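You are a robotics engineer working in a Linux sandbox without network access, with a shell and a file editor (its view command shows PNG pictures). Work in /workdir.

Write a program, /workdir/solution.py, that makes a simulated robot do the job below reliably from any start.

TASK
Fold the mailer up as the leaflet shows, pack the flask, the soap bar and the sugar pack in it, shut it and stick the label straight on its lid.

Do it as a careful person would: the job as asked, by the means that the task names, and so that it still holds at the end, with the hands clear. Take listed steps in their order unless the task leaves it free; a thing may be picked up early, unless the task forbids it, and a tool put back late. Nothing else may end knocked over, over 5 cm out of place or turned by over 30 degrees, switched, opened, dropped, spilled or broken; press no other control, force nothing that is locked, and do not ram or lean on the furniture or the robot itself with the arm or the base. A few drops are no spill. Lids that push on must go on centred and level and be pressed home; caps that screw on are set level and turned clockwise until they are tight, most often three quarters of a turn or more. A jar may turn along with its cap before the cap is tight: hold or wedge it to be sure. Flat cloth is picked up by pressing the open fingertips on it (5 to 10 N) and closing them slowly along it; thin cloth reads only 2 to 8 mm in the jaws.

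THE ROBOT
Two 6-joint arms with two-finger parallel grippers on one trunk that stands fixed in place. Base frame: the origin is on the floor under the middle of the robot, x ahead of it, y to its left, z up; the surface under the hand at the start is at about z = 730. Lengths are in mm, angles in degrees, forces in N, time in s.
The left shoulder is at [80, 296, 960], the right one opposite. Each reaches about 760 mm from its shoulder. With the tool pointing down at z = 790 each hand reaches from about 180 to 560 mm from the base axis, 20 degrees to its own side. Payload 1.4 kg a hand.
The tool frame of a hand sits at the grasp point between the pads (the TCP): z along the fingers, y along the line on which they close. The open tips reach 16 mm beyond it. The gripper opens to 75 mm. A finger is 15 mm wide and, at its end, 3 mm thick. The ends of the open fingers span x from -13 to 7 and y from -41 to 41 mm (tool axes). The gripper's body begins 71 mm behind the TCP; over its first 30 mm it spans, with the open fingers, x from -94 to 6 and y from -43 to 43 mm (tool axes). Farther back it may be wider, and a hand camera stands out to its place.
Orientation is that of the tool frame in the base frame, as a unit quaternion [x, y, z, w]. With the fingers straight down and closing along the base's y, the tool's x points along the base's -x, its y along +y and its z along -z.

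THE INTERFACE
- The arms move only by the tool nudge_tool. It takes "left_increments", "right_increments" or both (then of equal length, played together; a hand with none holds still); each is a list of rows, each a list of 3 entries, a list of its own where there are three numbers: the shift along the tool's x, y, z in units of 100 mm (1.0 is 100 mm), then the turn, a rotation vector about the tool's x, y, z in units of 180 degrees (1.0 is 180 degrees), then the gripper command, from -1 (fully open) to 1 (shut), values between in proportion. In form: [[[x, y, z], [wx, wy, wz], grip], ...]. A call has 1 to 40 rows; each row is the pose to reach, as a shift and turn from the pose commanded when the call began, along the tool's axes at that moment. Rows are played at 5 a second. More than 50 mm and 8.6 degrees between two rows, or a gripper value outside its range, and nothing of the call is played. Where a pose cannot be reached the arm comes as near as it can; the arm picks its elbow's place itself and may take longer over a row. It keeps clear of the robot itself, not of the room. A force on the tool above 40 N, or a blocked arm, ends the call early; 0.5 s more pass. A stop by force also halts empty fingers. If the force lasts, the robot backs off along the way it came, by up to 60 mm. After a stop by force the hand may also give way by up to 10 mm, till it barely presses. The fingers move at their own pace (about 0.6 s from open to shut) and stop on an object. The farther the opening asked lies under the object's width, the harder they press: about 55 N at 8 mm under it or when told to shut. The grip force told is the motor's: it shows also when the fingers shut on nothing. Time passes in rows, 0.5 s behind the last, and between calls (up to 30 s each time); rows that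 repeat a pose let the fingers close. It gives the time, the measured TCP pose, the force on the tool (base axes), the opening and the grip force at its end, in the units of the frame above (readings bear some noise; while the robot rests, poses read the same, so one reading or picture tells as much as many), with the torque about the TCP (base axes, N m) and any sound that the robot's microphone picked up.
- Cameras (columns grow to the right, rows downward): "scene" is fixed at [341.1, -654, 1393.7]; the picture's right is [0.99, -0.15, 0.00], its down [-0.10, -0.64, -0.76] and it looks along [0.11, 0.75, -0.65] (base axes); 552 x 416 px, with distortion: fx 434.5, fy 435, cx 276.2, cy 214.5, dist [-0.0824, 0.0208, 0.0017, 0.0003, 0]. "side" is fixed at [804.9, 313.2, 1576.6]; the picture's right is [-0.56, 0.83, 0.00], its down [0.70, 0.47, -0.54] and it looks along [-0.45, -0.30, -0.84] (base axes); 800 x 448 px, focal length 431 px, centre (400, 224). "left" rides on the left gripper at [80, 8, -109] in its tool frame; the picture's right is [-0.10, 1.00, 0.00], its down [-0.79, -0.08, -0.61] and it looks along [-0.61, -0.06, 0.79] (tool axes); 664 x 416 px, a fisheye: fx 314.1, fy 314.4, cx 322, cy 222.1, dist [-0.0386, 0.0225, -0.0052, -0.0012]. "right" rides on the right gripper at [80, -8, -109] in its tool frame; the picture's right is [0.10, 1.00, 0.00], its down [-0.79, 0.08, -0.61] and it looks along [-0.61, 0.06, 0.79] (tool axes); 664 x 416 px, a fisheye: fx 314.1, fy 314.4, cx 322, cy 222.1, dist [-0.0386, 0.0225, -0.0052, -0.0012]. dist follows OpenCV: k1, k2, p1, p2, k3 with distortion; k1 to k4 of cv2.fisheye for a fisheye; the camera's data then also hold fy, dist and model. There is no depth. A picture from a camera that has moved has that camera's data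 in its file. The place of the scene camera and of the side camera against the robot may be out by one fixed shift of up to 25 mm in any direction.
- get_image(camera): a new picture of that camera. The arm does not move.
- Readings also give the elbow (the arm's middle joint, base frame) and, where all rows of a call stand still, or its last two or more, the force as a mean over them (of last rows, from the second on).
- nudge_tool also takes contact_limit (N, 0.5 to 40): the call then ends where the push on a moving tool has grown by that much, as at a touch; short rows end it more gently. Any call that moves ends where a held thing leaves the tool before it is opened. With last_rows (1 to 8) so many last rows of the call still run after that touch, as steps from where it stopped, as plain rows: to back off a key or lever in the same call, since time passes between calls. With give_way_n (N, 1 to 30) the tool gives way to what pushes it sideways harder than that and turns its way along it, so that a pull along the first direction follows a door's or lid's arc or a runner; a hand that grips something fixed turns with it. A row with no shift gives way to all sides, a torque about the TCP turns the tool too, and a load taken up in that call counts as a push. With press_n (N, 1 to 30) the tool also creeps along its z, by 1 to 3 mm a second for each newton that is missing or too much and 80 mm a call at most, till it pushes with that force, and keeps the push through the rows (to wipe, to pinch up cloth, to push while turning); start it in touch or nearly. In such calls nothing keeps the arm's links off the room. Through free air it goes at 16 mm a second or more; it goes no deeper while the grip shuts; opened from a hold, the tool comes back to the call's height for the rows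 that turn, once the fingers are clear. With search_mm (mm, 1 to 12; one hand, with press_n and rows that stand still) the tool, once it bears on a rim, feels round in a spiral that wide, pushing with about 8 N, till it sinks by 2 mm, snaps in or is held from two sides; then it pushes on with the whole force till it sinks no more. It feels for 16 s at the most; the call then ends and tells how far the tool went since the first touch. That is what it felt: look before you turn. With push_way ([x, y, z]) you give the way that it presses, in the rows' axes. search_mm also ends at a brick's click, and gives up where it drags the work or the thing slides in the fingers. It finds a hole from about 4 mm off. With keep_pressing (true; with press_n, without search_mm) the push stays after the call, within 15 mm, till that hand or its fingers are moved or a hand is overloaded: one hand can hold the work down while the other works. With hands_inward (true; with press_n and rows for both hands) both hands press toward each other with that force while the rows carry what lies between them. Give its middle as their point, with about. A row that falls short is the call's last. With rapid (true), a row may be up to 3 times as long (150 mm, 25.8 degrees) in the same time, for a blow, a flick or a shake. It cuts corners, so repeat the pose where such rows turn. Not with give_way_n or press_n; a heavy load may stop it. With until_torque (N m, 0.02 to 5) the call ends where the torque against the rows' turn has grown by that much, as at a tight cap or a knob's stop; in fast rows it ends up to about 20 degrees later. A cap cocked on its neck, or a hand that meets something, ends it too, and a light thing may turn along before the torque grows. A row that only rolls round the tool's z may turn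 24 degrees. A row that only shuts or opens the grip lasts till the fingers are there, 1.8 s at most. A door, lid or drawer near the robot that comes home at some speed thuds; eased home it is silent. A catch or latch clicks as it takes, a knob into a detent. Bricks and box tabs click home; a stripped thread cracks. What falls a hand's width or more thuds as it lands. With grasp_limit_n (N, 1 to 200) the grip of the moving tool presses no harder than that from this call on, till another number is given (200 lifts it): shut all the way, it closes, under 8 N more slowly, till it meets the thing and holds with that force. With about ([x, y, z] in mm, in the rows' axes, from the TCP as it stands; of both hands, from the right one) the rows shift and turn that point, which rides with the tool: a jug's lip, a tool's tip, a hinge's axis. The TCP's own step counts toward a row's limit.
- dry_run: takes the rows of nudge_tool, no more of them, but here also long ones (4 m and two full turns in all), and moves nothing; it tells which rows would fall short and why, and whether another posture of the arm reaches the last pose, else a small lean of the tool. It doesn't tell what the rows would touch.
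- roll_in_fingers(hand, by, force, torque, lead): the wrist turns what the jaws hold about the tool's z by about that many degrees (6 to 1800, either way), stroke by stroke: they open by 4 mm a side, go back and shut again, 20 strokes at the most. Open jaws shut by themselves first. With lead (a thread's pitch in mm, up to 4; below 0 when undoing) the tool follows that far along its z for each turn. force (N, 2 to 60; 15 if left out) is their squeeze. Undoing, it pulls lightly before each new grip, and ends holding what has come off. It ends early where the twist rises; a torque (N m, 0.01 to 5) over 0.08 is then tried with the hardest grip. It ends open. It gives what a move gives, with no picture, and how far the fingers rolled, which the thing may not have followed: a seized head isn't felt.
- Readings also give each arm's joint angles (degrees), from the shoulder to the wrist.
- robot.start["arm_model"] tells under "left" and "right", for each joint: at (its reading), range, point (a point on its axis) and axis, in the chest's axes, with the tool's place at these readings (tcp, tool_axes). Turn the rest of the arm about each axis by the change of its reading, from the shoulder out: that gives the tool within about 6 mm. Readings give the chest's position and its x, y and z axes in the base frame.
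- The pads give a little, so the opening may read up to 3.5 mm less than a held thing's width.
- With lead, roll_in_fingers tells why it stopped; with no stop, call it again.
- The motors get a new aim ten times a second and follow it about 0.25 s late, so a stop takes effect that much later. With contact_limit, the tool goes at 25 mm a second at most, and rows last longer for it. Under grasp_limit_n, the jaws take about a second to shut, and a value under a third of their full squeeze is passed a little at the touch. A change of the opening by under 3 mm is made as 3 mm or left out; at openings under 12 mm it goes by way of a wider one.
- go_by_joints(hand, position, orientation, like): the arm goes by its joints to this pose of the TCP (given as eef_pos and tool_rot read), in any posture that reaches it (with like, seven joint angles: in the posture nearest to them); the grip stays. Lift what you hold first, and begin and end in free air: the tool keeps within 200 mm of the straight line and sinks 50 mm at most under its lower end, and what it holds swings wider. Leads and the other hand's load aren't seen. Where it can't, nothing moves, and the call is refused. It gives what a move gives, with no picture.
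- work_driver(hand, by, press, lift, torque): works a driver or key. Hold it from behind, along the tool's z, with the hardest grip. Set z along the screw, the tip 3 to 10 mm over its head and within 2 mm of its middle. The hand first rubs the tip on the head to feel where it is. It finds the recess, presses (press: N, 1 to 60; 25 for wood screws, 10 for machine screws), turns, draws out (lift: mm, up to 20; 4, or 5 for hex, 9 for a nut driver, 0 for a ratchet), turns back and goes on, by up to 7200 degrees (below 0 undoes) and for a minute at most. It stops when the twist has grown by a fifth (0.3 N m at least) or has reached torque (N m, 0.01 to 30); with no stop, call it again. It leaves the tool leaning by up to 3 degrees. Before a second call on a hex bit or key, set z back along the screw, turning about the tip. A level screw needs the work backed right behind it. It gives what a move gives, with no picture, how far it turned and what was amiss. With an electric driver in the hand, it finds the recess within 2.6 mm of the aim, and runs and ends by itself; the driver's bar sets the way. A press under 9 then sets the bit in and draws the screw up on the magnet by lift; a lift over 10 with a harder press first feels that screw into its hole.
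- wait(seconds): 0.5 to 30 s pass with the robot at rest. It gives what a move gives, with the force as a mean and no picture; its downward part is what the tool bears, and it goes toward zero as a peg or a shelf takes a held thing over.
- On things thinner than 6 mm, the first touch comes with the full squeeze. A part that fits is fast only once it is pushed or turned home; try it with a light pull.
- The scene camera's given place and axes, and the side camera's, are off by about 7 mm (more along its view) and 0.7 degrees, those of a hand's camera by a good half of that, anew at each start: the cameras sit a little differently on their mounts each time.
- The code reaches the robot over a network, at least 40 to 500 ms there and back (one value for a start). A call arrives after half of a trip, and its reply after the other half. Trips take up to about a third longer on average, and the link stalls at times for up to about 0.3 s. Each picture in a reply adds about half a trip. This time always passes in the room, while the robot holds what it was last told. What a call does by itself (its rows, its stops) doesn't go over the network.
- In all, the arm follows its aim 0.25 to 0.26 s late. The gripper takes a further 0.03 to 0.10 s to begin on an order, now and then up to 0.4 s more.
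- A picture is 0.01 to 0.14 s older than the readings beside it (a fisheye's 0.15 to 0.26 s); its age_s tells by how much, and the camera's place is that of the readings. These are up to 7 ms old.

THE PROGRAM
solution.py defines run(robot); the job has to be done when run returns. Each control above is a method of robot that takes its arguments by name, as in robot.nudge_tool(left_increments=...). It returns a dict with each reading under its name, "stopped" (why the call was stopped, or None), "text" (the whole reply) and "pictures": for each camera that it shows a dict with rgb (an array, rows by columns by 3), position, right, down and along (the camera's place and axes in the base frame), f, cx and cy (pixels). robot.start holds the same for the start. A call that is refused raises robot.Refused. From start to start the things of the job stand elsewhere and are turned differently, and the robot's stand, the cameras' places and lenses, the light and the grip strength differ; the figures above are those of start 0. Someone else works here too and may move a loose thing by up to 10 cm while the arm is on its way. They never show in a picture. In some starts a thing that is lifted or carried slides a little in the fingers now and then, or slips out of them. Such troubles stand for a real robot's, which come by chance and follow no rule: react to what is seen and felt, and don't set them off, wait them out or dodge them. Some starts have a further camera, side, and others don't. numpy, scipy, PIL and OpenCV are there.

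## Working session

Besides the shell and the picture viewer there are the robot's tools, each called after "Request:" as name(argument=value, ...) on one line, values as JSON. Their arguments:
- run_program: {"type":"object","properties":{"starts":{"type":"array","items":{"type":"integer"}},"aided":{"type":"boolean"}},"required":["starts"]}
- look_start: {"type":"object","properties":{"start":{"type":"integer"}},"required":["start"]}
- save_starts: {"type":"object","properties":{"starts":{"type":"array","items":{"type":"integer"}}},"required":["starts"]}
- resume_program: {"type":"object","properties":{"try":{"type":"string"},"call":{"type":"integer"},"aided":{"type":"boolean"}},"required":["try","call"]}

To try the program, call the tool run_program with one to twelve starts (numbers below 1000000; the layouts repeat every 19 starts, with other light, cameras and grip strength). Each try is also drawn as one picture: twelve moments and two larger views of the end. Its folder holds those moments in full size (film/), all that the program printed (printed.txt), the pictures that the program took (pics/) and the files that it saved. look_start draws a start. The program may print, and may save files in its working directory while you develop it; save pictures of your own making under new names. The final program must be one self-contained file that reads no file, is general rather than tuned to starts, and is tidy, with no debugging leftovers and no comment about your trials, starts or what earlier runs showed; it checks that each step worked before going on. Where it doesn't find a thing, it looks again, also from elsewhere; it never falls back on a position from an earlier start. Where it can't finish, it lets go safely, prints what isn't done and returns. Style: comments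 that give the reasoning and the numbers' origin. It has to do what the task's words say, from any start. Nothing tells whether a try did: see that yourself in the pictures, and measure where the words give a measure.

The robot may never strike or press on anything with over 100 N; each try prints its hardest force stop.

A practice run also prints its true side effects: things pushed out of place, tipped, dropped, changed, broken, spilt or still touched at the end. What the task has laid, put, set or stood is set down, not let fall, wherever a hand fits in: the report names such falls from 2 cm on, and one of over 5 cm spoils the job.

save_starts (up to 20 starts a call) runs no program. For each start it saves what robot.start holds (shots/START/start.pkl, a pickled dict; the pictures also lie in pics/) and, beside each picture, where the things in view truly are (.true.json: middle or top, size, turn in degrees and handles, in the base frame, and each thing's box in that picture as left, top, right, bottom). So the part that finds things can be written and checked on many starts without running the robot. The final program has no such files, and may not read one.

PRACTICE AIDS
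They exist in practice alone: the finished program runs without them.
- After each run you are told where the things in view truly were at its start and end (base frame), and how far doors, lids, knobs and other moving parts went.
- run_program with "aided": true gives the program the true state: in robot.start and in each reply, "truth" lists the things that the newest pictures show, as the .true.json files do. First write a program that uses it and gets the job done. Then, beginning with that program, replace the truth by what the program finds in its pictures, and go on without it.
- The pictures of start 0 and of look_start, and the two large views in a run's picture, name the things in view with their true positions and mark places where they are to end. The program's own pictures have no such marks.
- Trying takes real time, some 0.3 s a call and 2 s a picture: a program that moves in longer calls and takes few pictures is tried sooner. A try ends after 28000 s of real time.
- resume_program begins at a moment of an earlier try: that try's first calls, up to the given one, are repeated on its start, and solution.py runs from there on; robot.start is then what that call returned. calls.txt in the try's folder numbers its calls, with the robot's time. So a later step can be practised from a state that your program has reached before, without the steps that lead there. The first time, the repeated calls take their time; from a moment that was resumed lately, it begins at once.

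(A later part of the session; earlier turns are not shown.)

View /workdir/v/a.png

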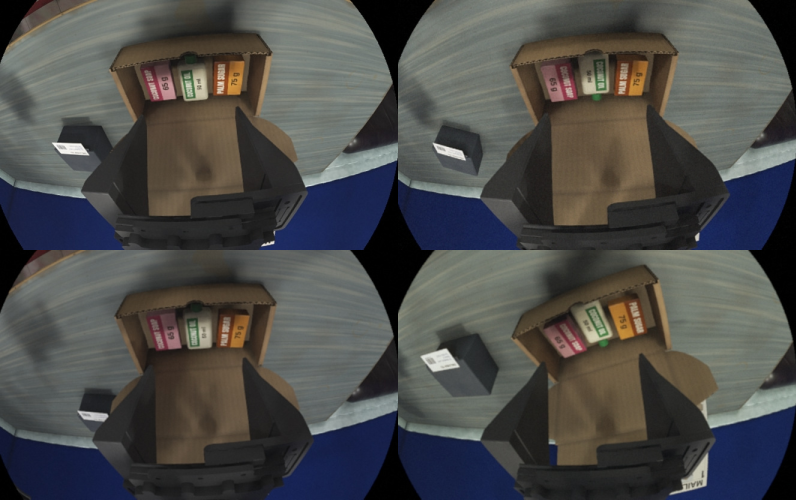

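```bash
cd /workdir && export OMP_NUM_THREADS=1 && cat > /tmp/e1.py <<'E'
import sys; sys.path.insert(0,'/workdir/tools')
from ed import *
sub('src/fold.py','''    WING = ((72, -18, 0, 0), (40, -18, 0, 0), (35, 20, -1.3, 2.2), (20, 35, -2.2, 1.3), (0, 40, -2.5, 0), (-20, 35, -2.2, -1.3), (-38, 35, 0, 0))
''','''    WING = ((72, -18, 0, 0), (40, -18, 0, 0), (35, 20, -1.3, 2.2), (29, 29, -1.8, 2.2), (20, 35, -2.2, 1.3), (0, 40, -2.5, 0),
            (-20, 35, -2.2, -1.3), (-38, 35, 0, 0))
''')
sub('src/fold.py','''        for beyond, ahead, outwards, forwards in way[1:]:
            self.go(hand, place(*grip, beyond, ahead), speed=6, push=lid @ (outwards * panel.out + forwards * UP))
''','''        more = 0        # mm; a stiff crease holds the soft arm back, so the aim runs on by what the finger lacks
        for beyond, ahead, outwards, forwards in way[1:]:
            for _ in range(3):
                self.go(hand, place(*grip, beyond, ahead + more * (forwards > 0)), speed=6, push=lid @ (outwards * panel.out + forwards * UP))
                lack = (forwards > 0) * (place(*grip, beyond, ahead) - self.arms[hand].true_pose())[:3, 3] @ lid[:, 2]
                if lack < 4:
                    break
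                more = min(more + lack, 15)
            self.check(lack < 12, f'the {name} does not give way')
''')
sub('src/fold.py','''        def first(pitch):
            return place(pitch, self.tracker.angles['lid'], min(self.tracker.angles['tuck'], 78), 0, 54)
''','''        def pressing(pitch, lid, lean):
            R, _, back = jaws(pitch, lean, 60)
            return self.at(spot('lid', -34, lid), R, back)

        def first(pitch):
            """With no steps, the flap is in already and the lid is only pressed."""
            angles = self.tracker.angles
            return place(pitch, angles['lid'], min(angles['tuck'], 78), 0, 54) if steps else pressing(pitch, 70, 30)
''')
sub('src/fold.py','''            if felt(back) > 55:
                R, _, back = jaws(pitch, lean, 60)
                self.go(hand, self.at(spot('lid', -34, lid), R, back), opening=[60], speed=6, push=-force * UP, point=back)
''','''            if felt(back) > 55:
                back = jaws(pitch, lean, 60)[2]
                self.go(hand, pressing(pitch, lid, lean), opening=[60], speed=6, push=-force * UP, point=back)
''')
sub('src/fold.py','''        ahead = 0       # degrees; a stiff crease holds the soft arm back, so the aim runs on by what the lid lacks
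''','''        back = jaws(pitch, 0, 54)[2]
        ahead = 0       # degrees; a stiff crease holds the soft arm back, so the aim runs on by what the lid lacks
''')
sub('src/job.py','''    SET = {'front': 76, 'tuck': 55, 'left wing': 88, 'right wing': 88}      # at these angles a crease is done with, and stays
''','''    SET = {'front': 76, 'tuck': 55, 'left wing': 88, 'right wing': 88, 'lid': 72}       # from these angles on a crease stays as it is
''')
sub('src/job.py','''        elif self.lacks('lid', 85):
            self.back_up('right')
            self.shut('left', self.SHUT_ANEW)
''','''        elif self.lacks('lid'):
            self.back_up('right')
            self.shut('left', self.SHUT_ANEW)
        elif self.lacks('lid', 85):
            self.shut('left', ())
''')
# ---- gather
sub('src/pack.py','''    def slide(self, name, goal):
        """Press two fingertips on an item and draw it to the goal. They hold twice as well as the table (friction 0.7 against 0.35)."""
''','''    def drag(self, hand, place, force=6):
        """Press two fingertips on an item at place(0) and draw it to place(1).
        They hold twice as well as table or card (friction 0.7 against 0.35)."""
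        way = unit(place(1)[:3, 3] - place(0)[:3, 3])
        self.creep(hand, place(0), 36 * UP)
        self.go(hand, place(0), push=-force * UP)
        self.go(hand, *map(place, (0.25, 0.5, 0.75, 1)), speed=8, push=force * (0.3 * way - UP))
        self.go(hand, place(1))

    def slide(self, name, goal):
        """Move an item over the table."""
''')
sub('src/pack.py','''        T, card, opening, force = self.things[name].T, self.card(), 24, 6
''','''        T, card, opening = self.things[name].T, self.card(), 24
''')
sub('src/pack.py','''        self.creep(hand, place(*touch, 0), 36 * UP)
        self.go(hand, place(*touch, 0), push=-force * UP)
        way = unit(place(*touch, 1)[:3, 3] - place(*touch, 0)[:3, 3])
        self.go(hand, *[place(*touch, t) for t in (0.25, 0.5, 0.75, 1)], speed=8, push=force * (0.3 * way - UP))
        self.go(hand, place(*touch, 1))
''','''        self.drag(hand, lambda t: place(*touch, t))
''')
put('src/pack.py','    def lies_in_box(self','    def set_in(self','''    def find_in_box(self, hand, name):
        """How far right of the box's middle an item lies, or None if it does not lie in the box."""
        middle = self.tracker.M @ pose([0, 0, CARD - BOUNDS[name][0][2]])
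        for slants in ((15, 25, 35), (30, 40)):
            score, T = find(self.peer(hand, middle[:3, 3], 240, slants), LOOKS[name], middle, 90, CARD_COLOUR)
            X, Y, _ = apply(inv(middle), T[:3, 3])
            if score > 0.4 and abs(X) < 82 and abs(Y) < 42:
                return X
        return None

    def pack(self, name):
        """Put an item into the box. One that has slipped out of the jaws may have landed there."""
        hand = nearer(self.things[name].T)
        if self.lifted != name or self.find_in_box(hand, name) is None:
            self.take(name)
            self.set_in(*self.held)
            self.check(self.find_in_box(hand, name) is not None, f'the {name} does not lie in the box')
        del self.things[name]

''')
sub('src/pack.py','''        self.look(hand, moved=4)

    # ------------------------------------------------------------ the label
''','''        self.look(hand, moved=4)

    def draw_in(self, name):
        """The fingers beside the middle item push the outer ones to about 57 mm from the middle, and from 59 mm on
        a wing lands on them. So they are drawn back till they touch the middle one, at 45 mm."""
        def place(pitch, t, over=0):
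            spot = X + t * (44 * np.sign(X) - X), self.BERTHS[name][1] + 3 - over / 4, CARD - BOUNDS[name][0][2] + over
            return self.at(spot, upright(-90, pitch), (5, 0, 16))

        def rating(hand, pitch):
            return self.rate(hand, [(place(pitch, 0), 24, TIP), (place(pitch, 1, 75), 24)])

        hand = nearer(self.tracker.M)
        X = self.find_in_box(hand, name)
        self.check(X is not None, f'the {name} is not to be seen in the box')
        if abs(X) > 52:
            hand, pitch = self.choose([(one, pitch) for one in (hand, other(hand)) for pitch in (33, 40)], rating, f'the packed {name}')
            self.park(other(hand))
            self.approach(hand, lambda: place(pitch, 1, 75), 24)
            self.drag(hand, lambda t: place(pitch, t))
            self.go(hand, place(pitch, 1, 75), speed=12)
            self.look(hand, moved=4)

    # ------------------------------------------------------------ the label
''')
sub('src/job.py','''    def fold_flaps(self, site):
''','''    def gather(self, site):
        self.shift(site)
        for name in 2 * ITEMS[:2]:      # the second round checks the first
            self.draw_in(name)

    def fold_flaps(self, site):
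''')
sub('src/job.py','''    def load(self, site, name):
        self.shift(site)
        self.choose(''','''    def find_in_box(self, hand, name):
        return self.BERTHS[name][0]

    def load(self, site, name):
        self.shift(site)
        self.choose(''')
sub('src/job.py','''          ('folding the tuck flap and''','''          ('drawing the goods together', 'gather'),
          ('folding the tuck flap and''')
sub('src/job.py',"""AT_A_SITE = ('raise_panel', 'straighten_front', 'crease_end', 'fold_body', 'fold_right_side', 'load', 'fold_flaps', 'fold_left_wing', 'close')""",
"""AT_A_SITE = ('raise_panel', 'straighten_front', 'crease_end', 'fold_body', 'fold_right_side', 'load', 'gather', 'fold_flaps',
             'fold_left_wing', 'close')""")
E
python3 /tmp/e1.py; grep -n "lies_in_box" -r src tools exp | head; cat tools/mocks.sh; python3 /tmp/sh3.py 98 | cut -c1-260
```

```text
#!/bin/bash
# mocks.sh starts... : the planning-only mock on many layouts, two at a time
export OMP_NUM_THREADS=1 OPENBLAS_NUM_THREADS=1; mkdir -p /tmp/mock; cp /workdir/solution.py /tmp/mock/sol.py; export SOL=/tmp/mock/sol.py
printf '%s\n' "$@" | xargs -P 2 -I{} sh -c 'python3 /workdir/tools/mock.py {} > /tmp/mock/{}.txt 2>&1'
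98:38  695 M381,-16,-97 tu63 li0 b90 |10,194 6/69 |9,181 6/86 |11,169 6/104 |16,162 5/116 |16,163 6/116 |2,157 12/116 |-16,143 24/116 |-31,126 36/115 |-54,77 70/106 d3 |-57,75 71/103 d4 |-57,75 71/103 d4
98:39  627 M377,-24,-92 tu65 li0 b90 |11,194 5/69 |9,181 6/84 |9,169 7/100 |15,160 6/118 |17,159 5/123 |4,153 9/122 |-12,141 21/122 |-27,124 33/122 |-51,74 70/118 d2 |-55,75 69/108 d3 |-56,76 69/108 d3
98:42  785 M394,-28,-92 tu57 li2 b90 |12,192 7/66 |10,183 8/80 |11,173 8/97 |15,162 3/116 |15,163 5/116 |6,159 8/116 |-13,147 19/116 |-29,130 32/116 |-54,75 70/108 d6 |-59,73 71/103 d7 |-58,74 71/103 d7
98:47  871 M332,51,-71 tu62 li6 b91 |12,191 10/66 |7,178 12/79 |8,166 13/95 |14,159 12/109 |18,158 10/116 |6,152 18/114 |-12,137 30/112 |-25,118 42/111 d-2 |-39,89 60/103 d-2 |-46,62 77/101 d5 |-46,62 77/101 d5
98:50  668 M376,-35,-92 tu66 li1 b90 |10,191 6/72 |8,179 8/87 |10,168 8/104 |15,162 7/116 |13,163 8/116 |0,155 14/116 |-19,140 27/116 |-33,122 39/115 |-53,78 69/107 |-56,74 72/103 |-56,72 72/102
98:54  729 M383,17,-88 tu61 li0 b90 |10,194 6/67 |7,180 8/83 |9,168 8/101 |15,161 7/116 |15,162 7/116 |0,155 14/116 |-18,141 26/115 |-33,123 38/115 |-54,76 71/103 d4 |-56,73 71/103 d4 |-73,60 71/103 d4
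98:67  687 M336,54,-91 tu64 li0 b90 |9,191 6/70 |5,179 8/84 |7,169 8/100 |14,162 6/115 |16,159 6/121 |4,152 11/121 |-14,139 23/121 |-28,122 35/121 |-52,75 70/110 |-56,72 72/103 |-56,73 71/103
98:68  778 M339,46,-73 tu56 li5 b91 |10,193 6/68 |5,181 9/80 |4,170 10/94 |10,162 9/110 |13,160 8/115 |2,154 13/116 |-15,140 24/117 |-30,123 36/117 |-49,78 67/112 |-53,73 69/106 |-54,72 70/106
98:71  787 M333,34,-98 tu70 li0 b90 |10,193 5/72 |6,182 6/82 |8,172 6/97 |15,163 5/113 |18,158 5/123 |6,154 10/120 |-12,141 22/120 |-27,124 34/120 |-53,76 71/107 d2 |-56,73 72/103 d3 |-56,74 72/103 d3
98:75  776 M338,69,-94 tu64 li1 b90 |8,192 6/70 |5,181 8/82 |6,171 8/96 |13,163 7/113 |18,156 2/126 |6,149 10/127 |-11,136 22/126 |-26,120 34/126 d-2 |-47,77 67/122 d-2 |-50,74 68/116 d-2 |-50,74 69/116 d-2
98:82  741 M383,-14,-89 tu62 li0 b90 |6,191 7/68 |5,180 6/83 |7,170 6/98 |15,162 6/114 |8,160 9/116 |-7,155 16/111 |-25,138 29/114 |-40,119 42/113 |-54,90 60/109 |-58,72 70/107 d4 |-71,65 66/104 d5
98:93  685 M345,43,-90 tu68 li0 b90 |10,191 7/69 |10,184 7/78 |10,173 8/95 |17,166 6/111 |15,158 8/122 |5,152 11/122 |-12,139 23/121 |-28,121 37/120 |-52,76 71/104 |-54,72 72/103 |-73,62 71/103
```

```bash
cd /workdir && export OMP_NUM_THREADS=1 && python3 tools/build.py all && time tools/mocks.sh 9 11 4 6 && N=4 tools/mocksum.sh 9 11 4 6; grep -h "packed\|DONE 1[56]" /tmp/mock/9.txt /tmp/mock/6.txt
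```

```text
== 9 mock ok, calls 875, 119 s slides 0
[389] site 403 92 -85 c1.2
== 11 mock ok, calls 843, 91 s slides 0
[382] site 370 -4 -85 c1.2
== 4 mock ok, calls 785, 76 s slides 0
[336] site 370 -82 -94 c1.2
== 6 mock ok, calls 785, 75 s slides 0
[347] site 374 -78 -90 c1.2
[658] DONE 15 load 2s
[666] DONE 16 gather 1s
[604] DONE 15 load 2s
[613] DONE 16 gather 1s
real	3m15.277s
user	5m59.617s
sys	0m0.421s
```

```bash
cd /workdir && grep -n "find" tools/mock.py | cut -c1-220
```

```text
23:g['find']=lambda p,looks,T,*a:(0.9,T)
27:g['find_anywhere']=lambda ps,k,m:(0.9,tp(k,-g['BOUNDS'][k][0][2]))
28:g['find_blank']=lambda p:(0.9,tp('mailer'))
```

```bash
cd /workdir && export OMP_NUM_THREADS=1 && python3 - <<'E'
import sys; sys.path.insert(0,'/workdir/tools')
from ed import *
sub('tools/mock.py',"g['find']=lambda p,looks,T,*a:(0.9,T)","""_seen=[]
def _find(p,looks,T,*a):
    if getattr(g['Dev'].it.bot,'stage',0)==16 and len(_seen)<2:
        _seen.append(1); return 0.9,T@g['pose']([57 if len(_seen)==1 else -57,12,0])
    return 0.9,T
g['find']=_find""")
E
time tools/mocks.sh 9 15 && N=4 tools/mocksum.sh 9 15; grep -h -A6 "DONE 15" /tmp/mock/9.txt /tmp/mock/15.txt
```

```text
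== 9 mock ok, calls 895, 118 s slides 0
[389] site 403 92 -85 c1.2
== 15 mock ok, calls 887, 106 s slides 0
[407] site 405 42 -84 c1.2
[658] DONE 15 load 2s
[658] site 403 102 -70 c0.0
[660] packed soap bar left 33 1
[672] packed sugar pack left 33 1
[686] DONE 16 gather 1s
[686] site 283 72 -103 c0.1
[686] front wall left 30 34 0.7
--
[664] DONE 15 load 2s
[664] site 405 112 -84 c0.0
[666] packed soap bar left 33 1
[678] packed sugar pack left 33 1
[692] DONE 16 gather 1s
[692] site 405 112 -84 c0.1
[692] lid 168 40 1 0.3
real	1m58.562s
user	3m42.608s
sys	0m0.191s
```

Request:
run_program(starts=[47,68,49,42,101,110,113,108,102,97,98,100], aided=true)

```text
start 47: the program ran to its end; ended at 2382 s after 950 calls; force stops 0; side effects: none; picture: runs/099_start47/film.png
truly, at the start (base frame, mm): mailer middle [243.0, 152.0, 731.0], turned -82.0 degrees; flask middle [220.0, 512.0, 740.0], turned 95.0 degrees; mailer inside top [247.0, 153.0, 733.0], turned -82.0 degrees; soap bar middle [499.0, 383.0, 740.0], turned 90.0 degrees; sugar pack middle [399.0, 474.0, 740.0], turned -50.0 degrees; label middle [378.0, -180.0, 805.0], turned -91.0 degrees; mailer right outer wall middle [261.0, 18.0, 731.0], turned to -0.0 degrees (shut 90.0, open 0.0); mailer right wall top middle [266.0, -16.0, 731.0], turned to 0.0 degrees (shut 90.0, open 0.0); mailer right inner wall middle [270.0, -50.0, 731.0], turned to 0.0 degrees (shut 90.0, open 0.0); mailer right back ear middle [348.0, 39.0, 731.0], turned to 0.0 degrees (shut 90.0, open 0.0); mailer right front ear middle [172.0, 16.0, 731.0], turned to -0.0 degrees (shut 90.0, open 0.0); mailer back wall middle [333.0, 164.0, 731.0], turned to -0.0 degrees (shut 90.0, open 0.0); mailer left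 inner wall middle [217.0, 355.0, 731.0], turned to 0.0 degrees (shut 90.0, open 0.0); mailer front wall middle [154.0, 140.0, 731.0], turned to 0.0 degrees (shut 90.0, open 0.0); mailer right lid wing middle [437.0, 61.0, 731.0], turned to 0.0 degrees (shut 90.0, open 0.0); mailer left back ear middle [315.0, 289.0, 731.0], turned to 0.0 degrees (shut 90.0, open 0.0)
truly, at the end (base frame, mm): mailer middle [345.0, -8.0, 731.0], turned -100.0 degrees; flask middle [351.0, -8.0, 743.0], turned -9.0 degrees; mailer inside top [349.0, -9.0, 733.0], turned -100.0 degrees; soap bar middle [344.0, -53.0, 743.0], turned -9.0 degrees; sugar pack middle [365.0, 45.0, 743.0], turned -10.0 degrees; label middle [345.0, -21.0, 794.0], turned -100.0 degrees; label feeder middle [438.0, -180.0, 767.0], turned -91.0 degrees; mailer right wall top middle [328.0, -107.0, 795.0], turned to 81.4 degrees (shut 90.0, open 0.0); mailer right outer wall middle [327.0, -110.0, 763.0], turned to 89.6 degrees (shut 90.0, open 0.0); mailer right back ear middle [360.0, -112.0, 761.0], turned to 89.5 degrees (shut 90.0, open 0.0); mailer left wall top middle [361.0, 90.0, 795.0], turned to 81.6 degrees (shut 90.0, open 0.0); mailer right inner wall middle [329.0, -103.0, 765.0], turned to 97.9 degrees (shut 90.0, open 0.0); mailer right lid wing middle [331.0, -96.0, 769.0], turned to 97.3 degrees (shut 90.0, open 0.0); mailer left front ear middle [329.0, 96.0, 762.0], turned to 89.5 degrees (shut 90.0, open 0.0); mailer left outer wall middle [362.0, 94.0, 763.0], turned to 89.6 degrees (shut 90.0, open 0.0); mailer left inner wall middle [361.0, 87.0, 764.0], turned to 97.7 degrees (shut 90.0, open 0.0)
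truly, parts that move: mailer right outer wall turns from 90 (shut) to 0 (open) degrees: -0 at the start, -0.1 to 89.8 on the way, 89.6 at the end; mailer right wall top turns from 90 (shut) to 0 (open) degrees: 0 at the start, -2.8 to 99.9 on the way, 81.4 at the end; mailer right inner wall turns from 90 (shut) to 0 (open) degrees: 0 at the start, 0 to 113.2 on the way, 97.9 at the end; mailer right back ear turns from 90 (shut) to 0 (open) degrees: 0 at the start, 0 to 172 on the way, 89.5 at the end; mailer right front ear turns from 90 (shut) to 0 (open) degrees: -0 at the start, -12.1 to 172 on the way, 89.5 at the end; mailer back wall turns from 90 (shut) to 0 (open) degrees: -0 at the start, -0.1 to 91.3 on the way, 90.9 at the end; mailer left inner wall turns from 90 (shut) to 0 (open) degrees: 0 at the start, 0 to 138.2 on the way, 97.7 at the end; mailer front wall turns from 90 (shut) to 0 (open) degrees: 0 at the start, 0 to 142.1 on the way, 89.4 at the end

start 68: the program ran to its end; ended at 2268 s after 962 calls; force stops 0; side effects: none; picture: runs/099_start68/film.png
truly, at the start (base frame, mm): mailer middle [330.0, -24.0, 732.0], turned -73.0 degrees; flask middle [256.0, 361.0, 740.0], turned -165.0 degrees; mailer inside top [334.0, -23.0, 733.0], turned -73.0 degrees; soap bar middle [439.0, 330.0, 740.0], turned -91.0 degrees; sugar pack middle [508.0, 229.0, 740.0], turned 16.0 degrees; label middle [283.0, -303.0, 805.0], turned -111.0 degrees; mailer left back ear middle [379.0, 122.0, 732.0], turned to 0.0 degrees (shut 90.0, open 0.0); mailer left inner wall middle [271.0, 171.0, 732.0], turned to 0.0 degrees (shut 90.0, open 0.0); mailer left lid wing middle [469.0, 138.0, 732.0], turned to 0.0 degrees (shut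 90.0, open 0.0); mailer left wall top middle [281.0, 138.0, 732.0], turned to 0.0 degrees (shut 90.0, open 0.0); mailer left outer wall middle [291.0, 105.0, 732.0], turned to 0.0 degrees (shut 90.0, open 0.0); mailer front wall middle [244.0, -50.0, 732.0], turned to 0.0 degrees (shut 90.0, open 0.0); mailer right front ear middle [282.0, -171.0, 732.0], turned to 0.0 degrees (shut 90.0, open 0.0); mailer right outer wall middle [369.0, -153.0, 732.0], turned to 0.0 degrees (shut 90.0, open 0.0); mailer left front ear middle [208.0, 71.0, 732.0], turned to 0.0 degrees (shut 90.0, open 0.0); mailer right wall top middle [380.0, -187.0, 732.0], turned to -0.0 degrees (shut 90.0, open 0.0)
truly, at the end (base frame, mm): mailer middle [377.0, 30.0, 731.0], turned -89.0 degrees; flask middle [384.0, 27.0, 743.0], turned -179.0 degrees; mailer inside top [381.0, 30.0, 733.0], turned -89.0 degrees; soap bar middle [392.0, -18.0, 743.0], turned 1.0 degrees; sugar pack middle [386.0, 82.0, 743.0], turned -1.0 degrees; label middle [379.0, 12.0, 794.0], turned -90.0 degrees; label feeder middle [339.0, -325.0, 767.0], turned -111.0 degrees; mailer left wall top middle [376.0, 130.0, 795.0], turned to 80.5 degrees (shut 90.0, open 0.0); mailer left front ear middle [343.0, 129.0, 762.0], turned to 89.5 degrees (shut 90.0, open 0.0); mailer left outer wall middle [376.0, 133.0, 763.0], turned to 89.6 degrees (shut 90.0, open 0.0); mailer left inner wall middle [376.0, 126.0, 765.0], turned to 98.8 degrees (shut 90.0, open 0.0); mailer left lid wing middle [377.0, 120.0, 769.0], turned to 95.3 degrees (shut 90.0, open 0.0); mailer left back ear middle [408.0, 130.0, 761.0], turned to 89.5 degrees (shut 90.0, open 0.0); mailer right wall top middle [378.0, -70.0, 795.0], turned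 to 80.5 degrees (shut 90.0, open 0.0); mailer right front ear middle [345.0, -71.0, 762.0], turned to 89.5 degrees (shut 90.0, open 0.0); mailer right outer wall middle [378.0, -74.0, 763.0], turned to 89.6 degrees (shut 90.0, open 0.0)
truly, parts that move: mailer left back ear turns from 90 (shut) to 0 (open) degrees: 0 at the start, 0 to 172 on the way, 89.5 at the end; mailer left inner wall turns from 90 (shut) to 0 (open) degrees: 0 at the start, -0.7 to 130.9 on the way, 98.8 at the end; mailer left lid wing turns from 90 (shut) to 0 (open) degrees: 0 at the start, -1 to 161.4 on the way, 95.3 at the end; mailer left wall top turns from 90 (shut) to 0 (open) degrees: 0 at the start, -2.5 to 100.3 on the way, 80.5 at the end; mailer left outer wall turns from 90 (shut) to 0 (open) degrees: 0 at the start, -0.1 to 90.4 on the way, 89.6 at the end; mailer front wall turns from 90 (shut) to 0 (open) degrees: 0 at the start, 0 to 141.7 on the way, 89.4 at the end; mailer right front ear turns from 90 (shut) to 0 (open) degrees: 0 at the start, -11.4 to 172 on the way, 89.5 at the end; mailer right outer wall turns from 90 (shut) to 0 (open) degrees: 0 at the start, 0 to 89.8 on the way, 89.6 at the end

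start 49: the program ran to its end; ended at 2214 s after 905 calls; force stops 0; side effects: none; picture: runs/099_start49/film.png
truly, at the start (base frame, mm): mailer middle [330.0, -24.0, 732.0], turned -73.0 degrees; flask middle [256.0, 361.0, 740.0], turned -165.0 degrees; mailer inside top [334.0, -23.0, 733.0], turned -73.0 degrees; soap bar middle [439.0, 330.0, 740.0], turned -91.0 degrees; sugar pack middle [508.0, 229.0, 740.0], turned 16.0 degrees; label middle [283.0, -303.0, 805.0], turned -111.0 degrees; mailer front wall middle [244.0, -50.0, 732.0], turned to 0.0 degrees (shut 90.0, open 0.0); mailer right front ear middle [282.0, -171.0, 732.0], turned to 0.0 degrees (shut 90.0, open 0.0); mailer left front ear middle [208.0, 71.0, 732.0], turned to 0.0 degrees (shut 90.0, open 0.0); mailer right outer wall middle [369.0, -153.0, 732.0], turned to 0.0 degrees (shut 90.0, open 0.0); mailer left outer wall middle [291.0, 105.0, 732.0], turned to 0.0 degrees (shut 90.0, open 0.0); mailer back wall middle [417.0, 2.0, 732.0], turned to -0.0 degrees (shut 90.0, open 0.0); mailer right wall top middle [380.0, -187.0, 732.0], turned to -0.0 degrees (shut 90.0, open 0.0); mailer left wall top middle [281.0, 138.0, 732.0], turned to 0.0 degrees (shut 90.0, open 0.0); mailer left inner wall middle [271.0, 171.0, 732.0], turned to 0.0 degrees (shut 90.0, open 0.0); mailer right back ear middle [452.0, -119.0, 732.0], turned to -0.0 degrees (shut 90.0, open 0.0)
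truly, at the end (base frame, mm): mailer middle [369.0, 53.0, 731.0], turned -84.0 degrees; flask middle [375.0, 52.0, 743.0], turned -173.0 degrees; mailer inside top [373.0, 54.0, 733.0], turned -84.0 degrees; soap bar middle [389.0, 9.0, 743.0], turned 7.0 degrees; sugar pack middle [373.0, 108.0, 743.0], turned 5.0 degrees; label middle [365.0, 38.0, 794.0], turned -85.0 degrees; label feeder middle [339.0, -325.0, 767.0], turned -111.0 degrees; mailer left wall top middle [358.0, 153.0, 795.0], turned to 81.6 degrees (shut 90.0, open 0.0); mailer left outer wall middle [358.0, 156.0, 763.0], turned to 89.6 degrees (shut 90.0, open 0.0); mailer left front ear middle [326.0, 149.0, 762.0], turned to 89.5 degrees (shut 90.0, open 0.0); mailer left inner wall middle [359.0, 149.0, 764.0], turned to 97.6 degrees (shut 90.0, open 0.0); mailer left lid wing middle [360.0, 142.0, 769.0], turned to 97.8 degrees (shut 90.0, open 0.0); mailer left back ear middle [390.0, 156.0, 761.0], turned to 89.5 degrees (shut 90.0, open 0.0); mailer lid middle [369.0, 53.0, 792.0], turned to 91.4 degrees (shut 90.0, open 0.0); mailer right wall top middle [379.0, -46.0, 795.0], turned to 80.2 degrees (shut 90.0, open 0.0); mailer right front ear middle [346.0, -50.0, 762.0], turned to 89.5 degrees (shut 90.0, open 0.0)
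truly, parts that move: mailer front wall turns from 90 (shut) to 0 (open) degrees: 0 at the start, 0 to 142.1 on the way, 89.4 at the end; mailer right front ear turns from 90 (shut) to 0 (open) degrees: 0 at the start, -12.2 to 172 on the way, 89.5 at the end; mailer left front ear turns from 90 (shut) to 0 (open) degrees: 0 at the start, -12.2 to 172 on the way, 89.5 at the end; mailer right outer wall turns from 90 (shut) to 0 (open) degrees: 0 at the start, -1.2 to 90.4 on the way, 89.6 at the end; mailer left outer wall turns from 90 (shut) to 0 (open) degrees: 0 at the start, 0 to 90.3 on the way, 89.6 at the end; mailer back wall turns from 90 (shut) to 0 (open) degrees: -0 at the start, -0.3 to 91.2 on the way, 90.9 at the end; mailer right wall top turns from 90 (shut) to 0 (open) degrees: -0 at the start, -2.9 to 97 on the way, 80.2 at the end; mailer left wall top turns from 90 (shut) to 0 (open) degrees: 0 at the start, -2.8 to 98.5 on the way, 81.6 at the end

start 42: the program ran to its end; ended at 1964 s after 843 calls; force stops 0; side effects: none; picture: runs/099_start42/film.png
truly, at the start (base frame, mm): mailer middle [370.0, -72.0, 731.0], turned -112.0 degrees; flask middle [427.0, 319.0, 740.0], turned -148.0 degrees; mailer inside top [373.0, -74.0, 733.0], turned -112.0 degrees; soap bar middle [370.0, 218.0, 740.0], turned -178.0 degrees; sugar pack middle [587.0, 138.0, 740.0], turned 60.0 degrees; label middle [586.0, -353.0, 805.0], turned -101.0 degrees; mailer left front ear middle [333.0, 78.0, 731.0], turned to -0.0 degrees (shut 90.0, open 0.0); mailer left inner wall middle [445.0, 118.0, 731.0], turned to 0.0 degrees (shut 90.0, open 0.0); mailer left wall top middle [432.0, 86.0, 731.0], turned to 0.0 degrees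 (shut 90.0, open 0.0); mailer right outer wall middle [320.0, -198.0, 731.0], turned to -0.0 degrees (shut 90.0, open 0.0); mailer left outer wall middle [420.0, 53.0, 731.0], turned to -0.0 degrees (shut 90.0, open 0.0); mailer right front ear middle [240.0, -156.0, 731.0], turned to -0.0 degrees (shut 90.0, open 0.0); mailer right wall top middle [307.0, -230.0, 731.0], turned to 0.0 degrees (shut 90.0, open 0.0); mailer front wall middle [286.0, -39.0, 731.0], turned to 0.0 degrees (shut 90.0, open 0.0); mailer right inner wall middle [294.0, -262.0, 731.0], turned to 0.0 degrees (shut 90.0, open 0.0); mailer right back ear middle [406.0, -222.0, 731.0], turned to 0.0 degrees (shut 90.0, open 0.0)
truly, at the end (base frame, mm): mailer middle [418.0, -51.0, 731.0], turned -96.0 degrees; flask middle [427.0, -51.0, 743.0], turned 173.0 degrees; mailer inside top [422.0, -52.0, 733.0], turned -96.0 degrees; soap bar middle [426.0, -107.0, 743.0], turned 176.0 degrees; sugar pack middle [434.0, -4.0, 743.0], turned 171.0 degrees; label middle [420.0, -70.0, 794.0], turned -95.0 degrees; mailer right wall top middle [409.0, -151.0, 795.0], turned to 82.6 degrees (shut 90.0, open 0.0); mailer right front ear middle [376.0, -148.0, 762.0], turned to 89.5 degrees (shut 90.0, open 0.0); mailer right outer wall middle [408.0, -154.0, 763.0], turned to 89.6 degrees (shut 90.0, open 0.0); mailer right inner wall middle [409.0, -147.0, 764.0], turned to 96.7 degrees (shut 90.0, open 0.0); mailer right lid wing middle [411.0, -140.0, 769.0], turned to 96.2 degrees (shut 90.0, open 0.0); mailer right back ear middle [441.0, -154.0, 761.0], turned to 89.5 degrees (shut 90.0, open 0.0); mailer lid middle [419.0, -51.0, 792.0], turned to 91.4 degrees (shut 90.0, open 0.0); label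 feeder middle [645.0, -365.0, 767.0], turned -101.0 degrees; mailer front wall middle [359.0, -45.0, 763.0], turned to 89.4 degrees (shut 90.0, open 0.0); mailer tuck flap middle [362.0, -46.0, 762.0], turned to 88.1 degrees (shut 90.0, open 0.0)
truly, parts that move: mailer left front ear turns from 90 (shut) to 0 (open) degrees: -0 at the start, -10.1 to 172 on the way, 89.5 at the end; mailer left inner wall turns from 90 (shut) to 0 (open) degrees: 0 at the start, 0 to 140.1 on the way, 98.1 at the end; mailer left wall top turns from 90 (shut) to 0 (open) degrees: 0 at the start, -2.7 to 97.6 on the way, 81.2 at the end; mailer right outer wall turns from 90 (shut) to 0 (open) degrees: -0 at the start, -0 to 90.3 on the way, 89.6 at the end; mailer left outer wall turns from 90 (shut) to 0 (open) degrees: -0 at the start, -0.1 to 90.4 on the way, 89.6 at the end; mailer right front ear turns from 90 (shut) to 0 (open) degrees: -0 at the start, -10.1 to 172 on the way, 89.5 at the end; mailer right wall top turns from 90 (shut) to 0 (open) degrees: 0 at the start, -2.7 to 113.7 on the way, 82.6 at the end; mailer front wall turns from 90 (shut) to 0 (open) degrees: 0 at the start, 0 to 141.1 on the way, 89.4 at the end

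start 101: the program ran to its end; ended at 2195 s after 927 calls; force stops 1, the hardest at 68 N; side effects: none; picture: runs/099_start101/film.png
truly, at the start (base frame, mm): mailer middle [334.0, -68.0, 731.0], turned -99.0 degrees; flask middle [465.0, 206.0, 740.0], turned -18.0 degrees; mailer inside top [338.0, -68.0, 733.0], turned -99.0 degrees; soap bar middle [653.0, 300.0, 740.0], turned 170.0 degrees; sugar pack middle [236.0, 383.0, 740.0], turned 83.0 degrees; label middle [301.0, -401.0, 805.0], turned -102.0 degrees; mailer front wall middle [245.0, -54.0, 731.0], turned to 0.0 degrees (shut 90.0, open 0.0); mailer right outer wall middle [313.0, -201.0, 731.0], turned to -0.0 degrees (shut 90.0, open 0.0); mailer back wall middle [423.0, -82.0, 731.0], turned to -0.0 degrees (shut 90.0, open 0.0); mailer right front ear middle [226.0, -179.0, 731.0], turned to -0.0 degrees (shut 90.0, open 0.0); mailer right wall top middle [308.0, -236.0, 731.0], turned to 0.0 degrees (shut 90.0, open 0.0); mailer right back ear middle [402.0, -206.0, 731.0], turned to 0.0 degrees (shut 90.0, open 0.0); mailer left outer wall middle [355.0, 66.0, 731.0], turned to -0.0 degrees (shut 90.0, open 0.0); mailer right inner wall middle [302.0, -269.0, 731.0], turned to 0.0 degrees (shut 90.0, open 0.0); mailer left front ear middle [265.0, 71.0, 731.0], turned to -0.0 degrees (shut 90.0, open 0.0); mailer left back ear middle [441.0, 43.0, 731.0], turned to 0.0 degrees (shut 90.0, open 0.0)
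truly, at the end (base frame, mm): mailer middle [403.0, -28.0, 731.0], turned -88.0 degrees; flask middle [412.0, -31.0, 743.0], turned 3.0 degrees; mailer inside top [407.0, -28.0, 733.0], turned -88.0 degrees; soap bar middle [416.0, -85.0, 743.0], turned -174.0 degrees; sugar pack middle [414.0, 18.0, 743.0], turned 1.0 degrees; label middle [411.0, -42.0, 794.0], turned -89.0 degrees; label feeder middle [360.0, -413.0, 767.0], turned -102.0 degrees; mailer right wall top middle [406.0, -128.0, 795.0], turned to 80.5 degrees (shut 90.0, open 0.0); mailer right front ear middle [373.0, -129.0, 762.0], turned to 89.5 degrees (shut 90.0, open 0.0); mailer right outer wall middle [407.0, -131.0, 763.0], turned to 89.6 degrees (shut 90.0, open 0.0); mailer right inner wall middle [406.0, -124.0, 765.0], turned to 98.7 degrees (shut 90.0, open 0.0); mailer right lid wing middle [407.0, -117.0, 769.0], turned to 97.1 degrees (shut 90.0, open 0.0); mailer right back ear middle [439.0, -127.0, 761.0], turned to 89.5 degrees (shut 90.0, open 0.0); mailer left wall top middle [400.0, 72.0, 795.0], turned to 80.8 degrees (shut 90.0, open 0.0); mailer left front ear middle [367.0, 71.0, 762.0], turned to 89.5 degrees (shut 90.0, open 0.0); mailer left outer wall middle [400.0, 76.0, 763.0], turned to 89.6 degrees (shut 90.0, open 0.0)
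truly, parts that move: mailer front wall turns from 90 (shut) to 0 (open) degrees: 0 at the start, 0 to 141.3 on the way, 89.4 at the end; mailer right outer wall turns from 90 (shut) to 0 (open) degrees: -0 at the start, -0.1 to 90.4 on the way, 89.6 at the end; mailer back wall turns from 90 (shut) to 0 (open) degrees: -0 at the start, -0.1 to 91.2 on the way, 91 at the end; mailer right front ear turns from 90 (shut) to 0 (open) degrees: -0 at the start, -10.5 to 172 on the way, 89.5 at the end; mailer right wall top turns from 90 (shut) to 0 (open) degrees: 0 at the start, -2.5 to 103.5 on the way, 80.5 at the end; mailer right back ear turns from 90 (shut) to 0 (open) degrees: 0 at the start, 0 to 172 on the way, 89.5 at the end; mailer left outer wall turns from 90 (shut) to 0 (open) degrees: -0 at the start, -0.1 to 90.4 on the way, 89.6 at the end; mailer right inner wall turns from 90 (shut) to 0 (open) degrees: 0 at the start, 0 to 140.7 on the way, 98.7 at the end

start 110: the program ran to its end; ended at 2476 s after 968 calls; force stops 0; side effects: none; picture: runs/099_start110/film.png
truly, at the start (base frame, mm): mailer middle [275.0, 162.0, 731.0], turned -84.0 degrees; flask middle [353.0, 447.0, 740.0], turned 4.0 degrees; mailer inside top [279.0, 162.0, 733.0], turned -84.0 degrees; soap bar middle [491.0, 427.0, 740.0], turned 73.0 degrees; sugar pack middle [225.0, 452.0, 740.0], turned -96.0 degrees; label middle [243.0, -300.0, 805.0], turned -65.0 degrees; mailer left inner wall middle [252.0, 365.0, 731.0], turned to 0.0 degrees (shut 90.0, open 0.0); mailer right outer wall middle [290.0, 28.0, 731.0], turned to -0.0 degrees (shut 90.0, open 0.0); mailer left wall top middle [256.0, 331.0, 731.0], turned to 0.0 degrees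 (shut 90.0, open 0.0); mailer right front ear middle [200.0, 27.0, 731.0], turned to -0.0 degrees (shut 90.0, open 0.0); mailer right wall top middle [294.0, -7.0, 731.0], turned to 0.0 degrees (shut 90.0, open 0.0); mailer right inner wall middle [298.0, -41.0, 731.0], turned to 0.0 degrees (shut 90.0, open 0.0); mailer left outer wall middle [260.0, 296.0, 731.0], turned to -0.0 degrees (shut 90.0, open 0.0); mailer right back ear middle [378.0, 47.0, 731.0], turned to 0.0 degrees (shut 90.0, open 0.0); mailer left back ear middle [350.0, 297.0, 731.0], turned to 0.0 degrees (shut 90.0, open 0.0); mailer front wall middle [185.0, 152.0, 731.0], turned to 0.0 degrees (shut 90.0, open 0.0)
truly, at the end (base frame, mm): mailer middle [391.0, 37.0, 731.0], turned -75.0 degrees; flask middle [394.0, 37.0, 743.0], turned 15.0 degrees; mailer inside top [395.0, 38.0, 733.0], turned -75.0 degrees; soap bar middle [410.0, -8.0, 743.0], turned 15.0 degrees; sugar pack middle [388.0, 93.0, 743.0], turned -167.0 degrees; label middle [396.0, 27.0, 794.0], turned -75.0 degrees; label feeder middle [297.0, -274.0, 767.0], turned -65.0 degrees; mailer left wall top middle [365.0, 134.0, 795.0], turned to 81.0 degrees (shut 90.0, open 0.0); mailer left outer wall middle [364.0, 137.0, 763.0], turned to 89.6 degrees (shut 90.0, open 0.0); mailer left inner wall middle [366.0, 130.0, 765.0], turned to 98.2 degrees (shut 90.0, open 0.0); mailer left back ear middle [396.0, 142.0, 761.0], turned to 89.5 degrees (shut 90.0, open 0.0); mailer left front ear middle [333.0, 125.0, 762.0], turned to 89.5 degrees (shut 90.0, open 0.0); mailer left lid wing middle [368.0, 124.0, 769.0], turned to 95.1 degrees (shut 90.0, open 0.0); mailer right wall top middle [417.0, -60.0, 795.0], turned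 to 81.9 degrees (shut 90.0, open 0.0); mailer right front ear middle [386.0, -68.0, 762.0], turned to 89.5 degrees (shut 90.0, open 0.0); mailer right outer wall middle [418.0, -63.0, 763.0], turned to 89.6 degrees (shut 90.0, open 0.0)
truly, parts that move: mailer left inner wall turns from 90 (shut) to 0 (open) degrees: 0 at the start, -19.8 to 145.5 on the way, 98.2 at the end; mailer right outer wall turns from 90 (shut) to 0 (open) degrees: -0 at the start, -0.1 to 90.4 on the way, 89.6 at the end; mailer left wall top turns from 90 (shut) to 0 (open) degrees: 0 at the start, -2.5 to 103.7 on the way, 81 at the end; mailer right front ear turns from 90 (shut) to 0 (open) degrees: -0 at the start, -12.8 to 172 on the way, 89.5 at the end; mailer right wall top turns from 90 (shut) to 0 (open) degrees: 0 at the start, -2.9 to 105.1 on the way, 81.9 at the end; mailer right inner wall turns from 90 (shut) to 0 (open) degrees: 0 at the start, -19.4 to 112.9 on the way, 97.4 at the end; mailer left outer wall turns from 90 (shut) to 0 (open) degrees: -0 at the start, -0.1 to 90.4 on the way, 89.6 at the end; mailer right back ear turns from 90 (shut) to 0 (open) degrees: 0 at the start, 0 to 172 on the way, 89.5 at the end

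start 113: the program ran to its end; ended at 2562 s after 1009 calls; force stops 0; side effects: none; picture: runs/099_start113/film.png
truly, at the start (base frame, mm): mailer middle [319.0, 78.0, 731.0], turned -95.0 degrees; flask middle [308.0, 396.0, 740.0], turned -51.0 degrees; mailer inside top [323.0, 77.0, 733.0], turned -95.0 degrees; soap bar middle [447.0, 454.0, 740.0], turned -7.0 degrees; sugar pack middle [563.0, 371.0, 740.0], turned 5.0 degrees; label middle [403.0, -198.0, 805.0], turned -64.0 degrees; mailer right front ear middle [219.0, -40.0, 731.0], turned to -0.0 degrees (shut 90.0, open 0.0); mailer right outer wall middle [307.0, -57.0, 731.0], turned to -0.0 degrees (shut 90.0, open 0.0); mailer left inner wall middle [336.0, 281.0, 731.0], turned to 0.0 degrees (shut 90.0, open 0.0); mailer front wall middle [229.0, 86.0, 731.0], turned to 0.0 degrees (shut 90.0, open 0.0); mailer right wall top middle [304.0, -91.0, 731.0], turned to 0.0 degrees (shut 90.0, open 0.0); mailer left wall top middle [334.0, 247.0, 731.0], turned to 0.0 degrees (shut 90.0, open 0.0); mailer right inner wall middle [301.0, -126.0, 731.0], turned to 0.0 degrees (shut 90.0, open 0.0); mailer left outer wall middle [331.0, 212.0, 731.0], turned to -0.0 degrees (shut 90.0, open 0.0); mailer left front ear middle [241.0, 211.0, 731.0], turned to -0.0 degrees (shut 90.0, open 0.0); mailer right back ear middle [397.0, -56.0, 731.0], turned to 0.0 degrees (shut 90.0, open 0.0)
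truly, at the end (base frame, mm): mailer middle [339.0, -3.0, 731.0], turned -95.0 degrees; mailer inside top [343.0, -4.0, 733.0], turned -95.0 degrees; soap bar middle [346.0, -53.0, 743.0], turned -4.0 degrees; sugar pack middle [347.0, 50.0, 743.0], turned -7.0 degrees; label middle [341.0, -16.0, 794.0], turned -95.0 degrees; mailer left wall top middle [348.0, 96.0, 795.0], turned to 81.6 degrees (shut 90.0, open 0.0); label feeder middle [456.0, -171.0, 767.0], turned -64.0 degrees; mailer right wall top middle [329.0, -103.0, 795.0], turned to 81.6 degrees (shut 90.0, open 0.0); mailer left front ear middle [315.0, 99.0, 762.0], turned to 89.5 degrees (shut 90.0, open 0.0); mailer left outer wall middle [348.0, 100.0, 763.0], turned to 89.6 degrees (shut 90.0, open 0.0); mailer left inner wall middle [348.0, 92.0, 765.0], turned to 97.7 degrees (shut 90.0, open 0.0); mailer right outer wall middle [329.0, -107.0, 763.0], turned to 89.6 degrees (shut 90.0, open 0.0); mailer left lid wing middle [348.0, 85.0, 769.0], turned to 97.4 degrees (shut 90.0, open 0.0); mailer right back ear middle [361.0, -106.0, 761.0], turned to 89.5 degrees (shut 90.0, open 0.0); mailer left back ear middle [380.0, 93.0, 761.0], turned to 89.5 degrees (shut 90.0, open 0.0); mailer right inner wall middle [329.0, -99.0, 765.0], turned to 97.7 degrees (shut 90.0, open 0.0)
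truly, parts that move: mailer right front ear turns from 90 (shut) to 0 (open) degrees: -0 at the start, -9.9 to 172 on the way, 89.5 at the end; mailer right outer wall turns from 90 (shut) to 0 (open) degrees: -0 at the start, -0 to 90.4 on the way, 89.6 at the end; mailer left inner wall turns from 90 (shut) to 0 (open) degrees: 0 at the start, 0 to 110.5 on the way, 97.7 at the end; mailer front wall turns from 90 (shut) to 0 (open) degrees: 0 at the start, 0 to 141 on the way, 89.4 at the end; mailer right wall top turns from 90 (shut) to 0 (open) degrees: 0 at the start, -2.7 to 99.9 on the way, 81.6 at the end; mailer left wall top turns from 90 (shut) to 0 (open) degrees: 0 at the start, -3.1 to 100.1 on the way, 81.6 at the end; mailer right inner wall turns from 90 (shut) to 0 (open) degrees: 0 at the start, 0 to 114.7 on the way, 97.7 at the end; mailer left outer wall turns from 90 (shut) to 0 (open) degrees: -0 at the start, -0 to 90.4 on the way, 89.6 at the end

start 108: the program ran to its end; ended at 2047 s after 795 calls; force stops 1, the hardest at 45 N; side effects: none; picture: runs/099_start108/film.png
truly, at the start (base frame, mm): mailer middle [283.0, -17.0, 731.0], turned -114.0 degrees; flask middle [287.0, 398.0, 740.0], turned -154.0 degrees; mailer inside top [287.0, -19.0, 733.0], turned -114.0 degrees; soap bar middle [598.0, 385.0, 740.0], turned 64.0 degrees; sugar pack middle [529.0, 215.0, 740.0], turned -71.0 degrees; label middle [279.0, -311.0, 805.0], turned -106.0 degrees; mailer front wall middle [200.0, 19.0, 731.0], turned to 0.0 degrees (shut 90.0, open 0.0); mailer right outer wall middle [228.0, -141.0, 731.0], turned to -0.0 degrees (shut 90.0, open 0.0); mailer back wall middle [366.0, -54.0, 731.0],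 turned to -0.0 degrees (shut 90.0, open 0.0); mailer right front ear middle [150.0, -96.0, 731.0], turned to -0.0 degrees (shut 90.0, open 0.0); mailer right back ear middle [313.0, -169.0, 731.0], turned to 0.0 degrees (shut 90.0, open 0.0); mailer right wall top middle [214.0, -173.0, 731.0], turned to 0.0 degrees (shut 90.0, open 0.0); mailer left inner wall middle [366.0, 169.0, 731.0], turned to 0.0 degrees (shut 90.0, open 0.0); mailer left wall top middle [352.0, 138.0, 731.0], turned to 0.0 degrees (shut 90.0, open 0.0); mailer left front ear middle [253.0, 134.0, 731.0], turned to -0.0 degrees (shut 90.0, open 0.0); mailer right inner wall middle [200.0, -204.0, 731.0], turned to 0.0 degrees (shut 90.0, open 0.0)
truly, at the end (base frame, mm): mailer middle [328.0, 31.0, 731.0], turned -75.0 degrees; flask middle [338.0, 33.0, 743.0], turned -165.0 degrees; mailer inside top [332.0, 32.0, 733.0], turned -75.0 degrees; soap bar middle [352.0, -12.0, 743.0], turned 15.0 degrees; sugar pack middle [329.0, 87.0, 743.0], turned 12.0 degrees; label middle [279.0, -311.0, 805.0], turned -106.0 degrees; label feeder middle [336.0, -327.0, 767.0], turned -106.0 degrees; mailer left lid wing middle [343.0, 154.0, 852.0], turned to 13.4 degrees (shut 90.0, open 0.0); mailer left wall top middle [302.0, 128.0, 795.0], turned to 81.4 degrees (shut 90.0, open 0.0); mailer left back ear middle [333.0, 136.0, 761.0], turned to 89.5 degrees (shut 90.0, open 0.0); mailer left outer wall middle [301.0, 131.0, 763.0], turned to 89.6 degrees (shut 90.0, open 0.0); mailer left inner wall middle [303.0, 124.0, 765.0], turned to 97.9 degrees (shut 90.0, open 0.0); mailer left front ear middle [271.0, 119.0, 761.0], turned to 89.5 degrees (shut 90.0, open 0.0); mailer tuck flap middle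 [350.0, 37.0, 922.0], turned to 56.1 degrees (shut 90.0, open 0.0); mailer right lid wing middle [379.0, -48.0, 850.0], turned to 96.5 degrees (shut 90.0, open 0.0); mailer right wall top middle [354.0, -66.0, 795.0], turned to 81.7 degrees (shut 90.0, open 0.0)
truly, parts that move: mailer front wall turns from 90 (shut) to 0 (open) degrees: 0 at the start, 0 to 142.4 on the way, 90.7 at the end; mailer right outer wall turns from 90 (shut) to 0 (open) degrees: -0 at the start, -0 to 89.9 on the way, 89.6 at the end; mailer back wall turns from 90 (shut) to 0 (open) degrees: -0 at the start, -0.1 to 91.2 on the way, 91.2 at the end; mailer right front ear turns from 90 (shut) to 0 (open) degrees: -0 at the start, -12.9 to 172 on the way, 89.5 at the end; mailer right back ear turns from 90 (shut) to 0 (open) degrees: 0 at the start, 0 to 166.4 on the way, 90 at the end; mailer right wall top turns from 90 (shut) to 0 (open) degrees: 0 at the start, -3 to 101.6 on the way, 81.7 at the end; mailer left inner wall turns from 90 (shut) to 0 (open) degrees: 0 at the start, 0 to 120.2 on the way, 97.9 at the end; mailer left wall top turns from 90 (shut) to 0 (open) degrees: 0 at the start, -2.8 to 101.7 on the way, 81.4 at the end

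start 102: the program ran to its end; ended at 424 s after 188 calls; force stops 1, the hardest at 40 N; side effects: none; picture: runs/099_start102/film.png
truly, at the start (base frame, mm): mailer middle [311.0, -53.0, 731.0], turned -98.0 degrees; flask middle [297.0, 385.0, 740.0], turned 133.0 degrees; mailer inside top [315.0, -53.0, 733.0], turned -98.0 degrees; soap bar middle [556.0, 238.0, 740.0], turned 155.0 degrees; sugar pack middle [401.0, 263.0, 740.0], turned 10.0 degrees; label middle [304.0, -356.0, 805.0], turned -110.0 degrees; mailer right outer wall middle [292.0, -187.0, 731.0], turned to -0.0 degrees (shut 90.0, open 0.0); mailer back wall middle [401.0, -66.0, 731.0], turned to -0.0 degrees (shut 90.0, open 0.0); mailer right back ear middle [382.0, -190.0, 731.0], turned to 0.0 degrees (shut 90.0, open 0.0); mailer right wall top middle [287.0, -221.0, 731.0], turned to 0.0 degrees (shut 90.0, open 0.0); mailer front wall middle [222.0, -40.0, 731.0], turned to 0.0 degrees (shut 90.0, open 0.0); mailer right front ear middle [205.0, -165.0, 731.0], turned to -0.0 degrees (shut 90.0, open 0.0); mailer left inner wall middle [340.0, 149.0, 731.0], turned to 0.0 degrees (shut 90.0, open 0.0); mailer right inner wall middle [282.0, -255.0, 731.0], turned to 0.0 degrees (shut 90.0, open 0.0); mailer left wall top middle [335.0, 115.0, 731.0], turned to 0.0 degrees (shut 90.0, open 0.0); mailer lid middle [489.0, -78.0, 731.0], turned to -0.0 degrees (shut 90.0, open 0.0)
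truly, at the end (base frame, mm): mailer middle [305.0, 635.0, 502.0], turned -34.0 degrees; flask middle [297.0, 385.0, 740.0], turned 133.0 degrees; soap bar middle [556.0, 238.0, 740.0], turned 155.0 degrees; sugar pack middle [401.0, 263.0, 740.0], turned 10.0 degrees; label middle [304.0, -356.0, 805.0], turned -110.0 degrees; label feeder middle [360.0, -377.0, 767.0], turned -110.0 degrees
truly, parts that move: mailer right outer wall turns from 90 (shut) to 0 (open) degrees: -0 at the start, -0 to 1.6 on the way, 1.6 at the end; mailer back wall turns from 90 (shut) to 0 (open) degrees: -0 at the start, -1 to -0 on the way, -1 at the end; mailer right back ear turns from 90 (shut) to 0 (open) degrees: 0 at the start, 0 to 121.8 on the way, 87 at the end; mailer right wall top turns from 90 (shut) to 0 (open) degrees: 0 at the start, 0 to 0.7 on the way, 0.4 at the end; mailer front wall turns from 90 (shut) to 0 (open) degrees: 0 at the start, 0 to 0 on the way, -0 at the end; mailer right front ear turns from 90 (shut) to 0 (open) degrees: -0 at the start, -0 to 0.7 on the way, 0.4 at the end; mailer left inner wall turns from 90 (shut) to 0 (open) degrees: 0 at the start, 0 to 0 on the way, -0 at the end; mailer right inner wall turns from 90 (shut) to 0 (open) degrees: 0 at the start, 0 to 0.6 on the way, 0.3 at the end

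start 97: the program ran to its end; ended at 2218 s after 861 calls; force stops 0; side effects: none; picture: runs/099_start97/film.png
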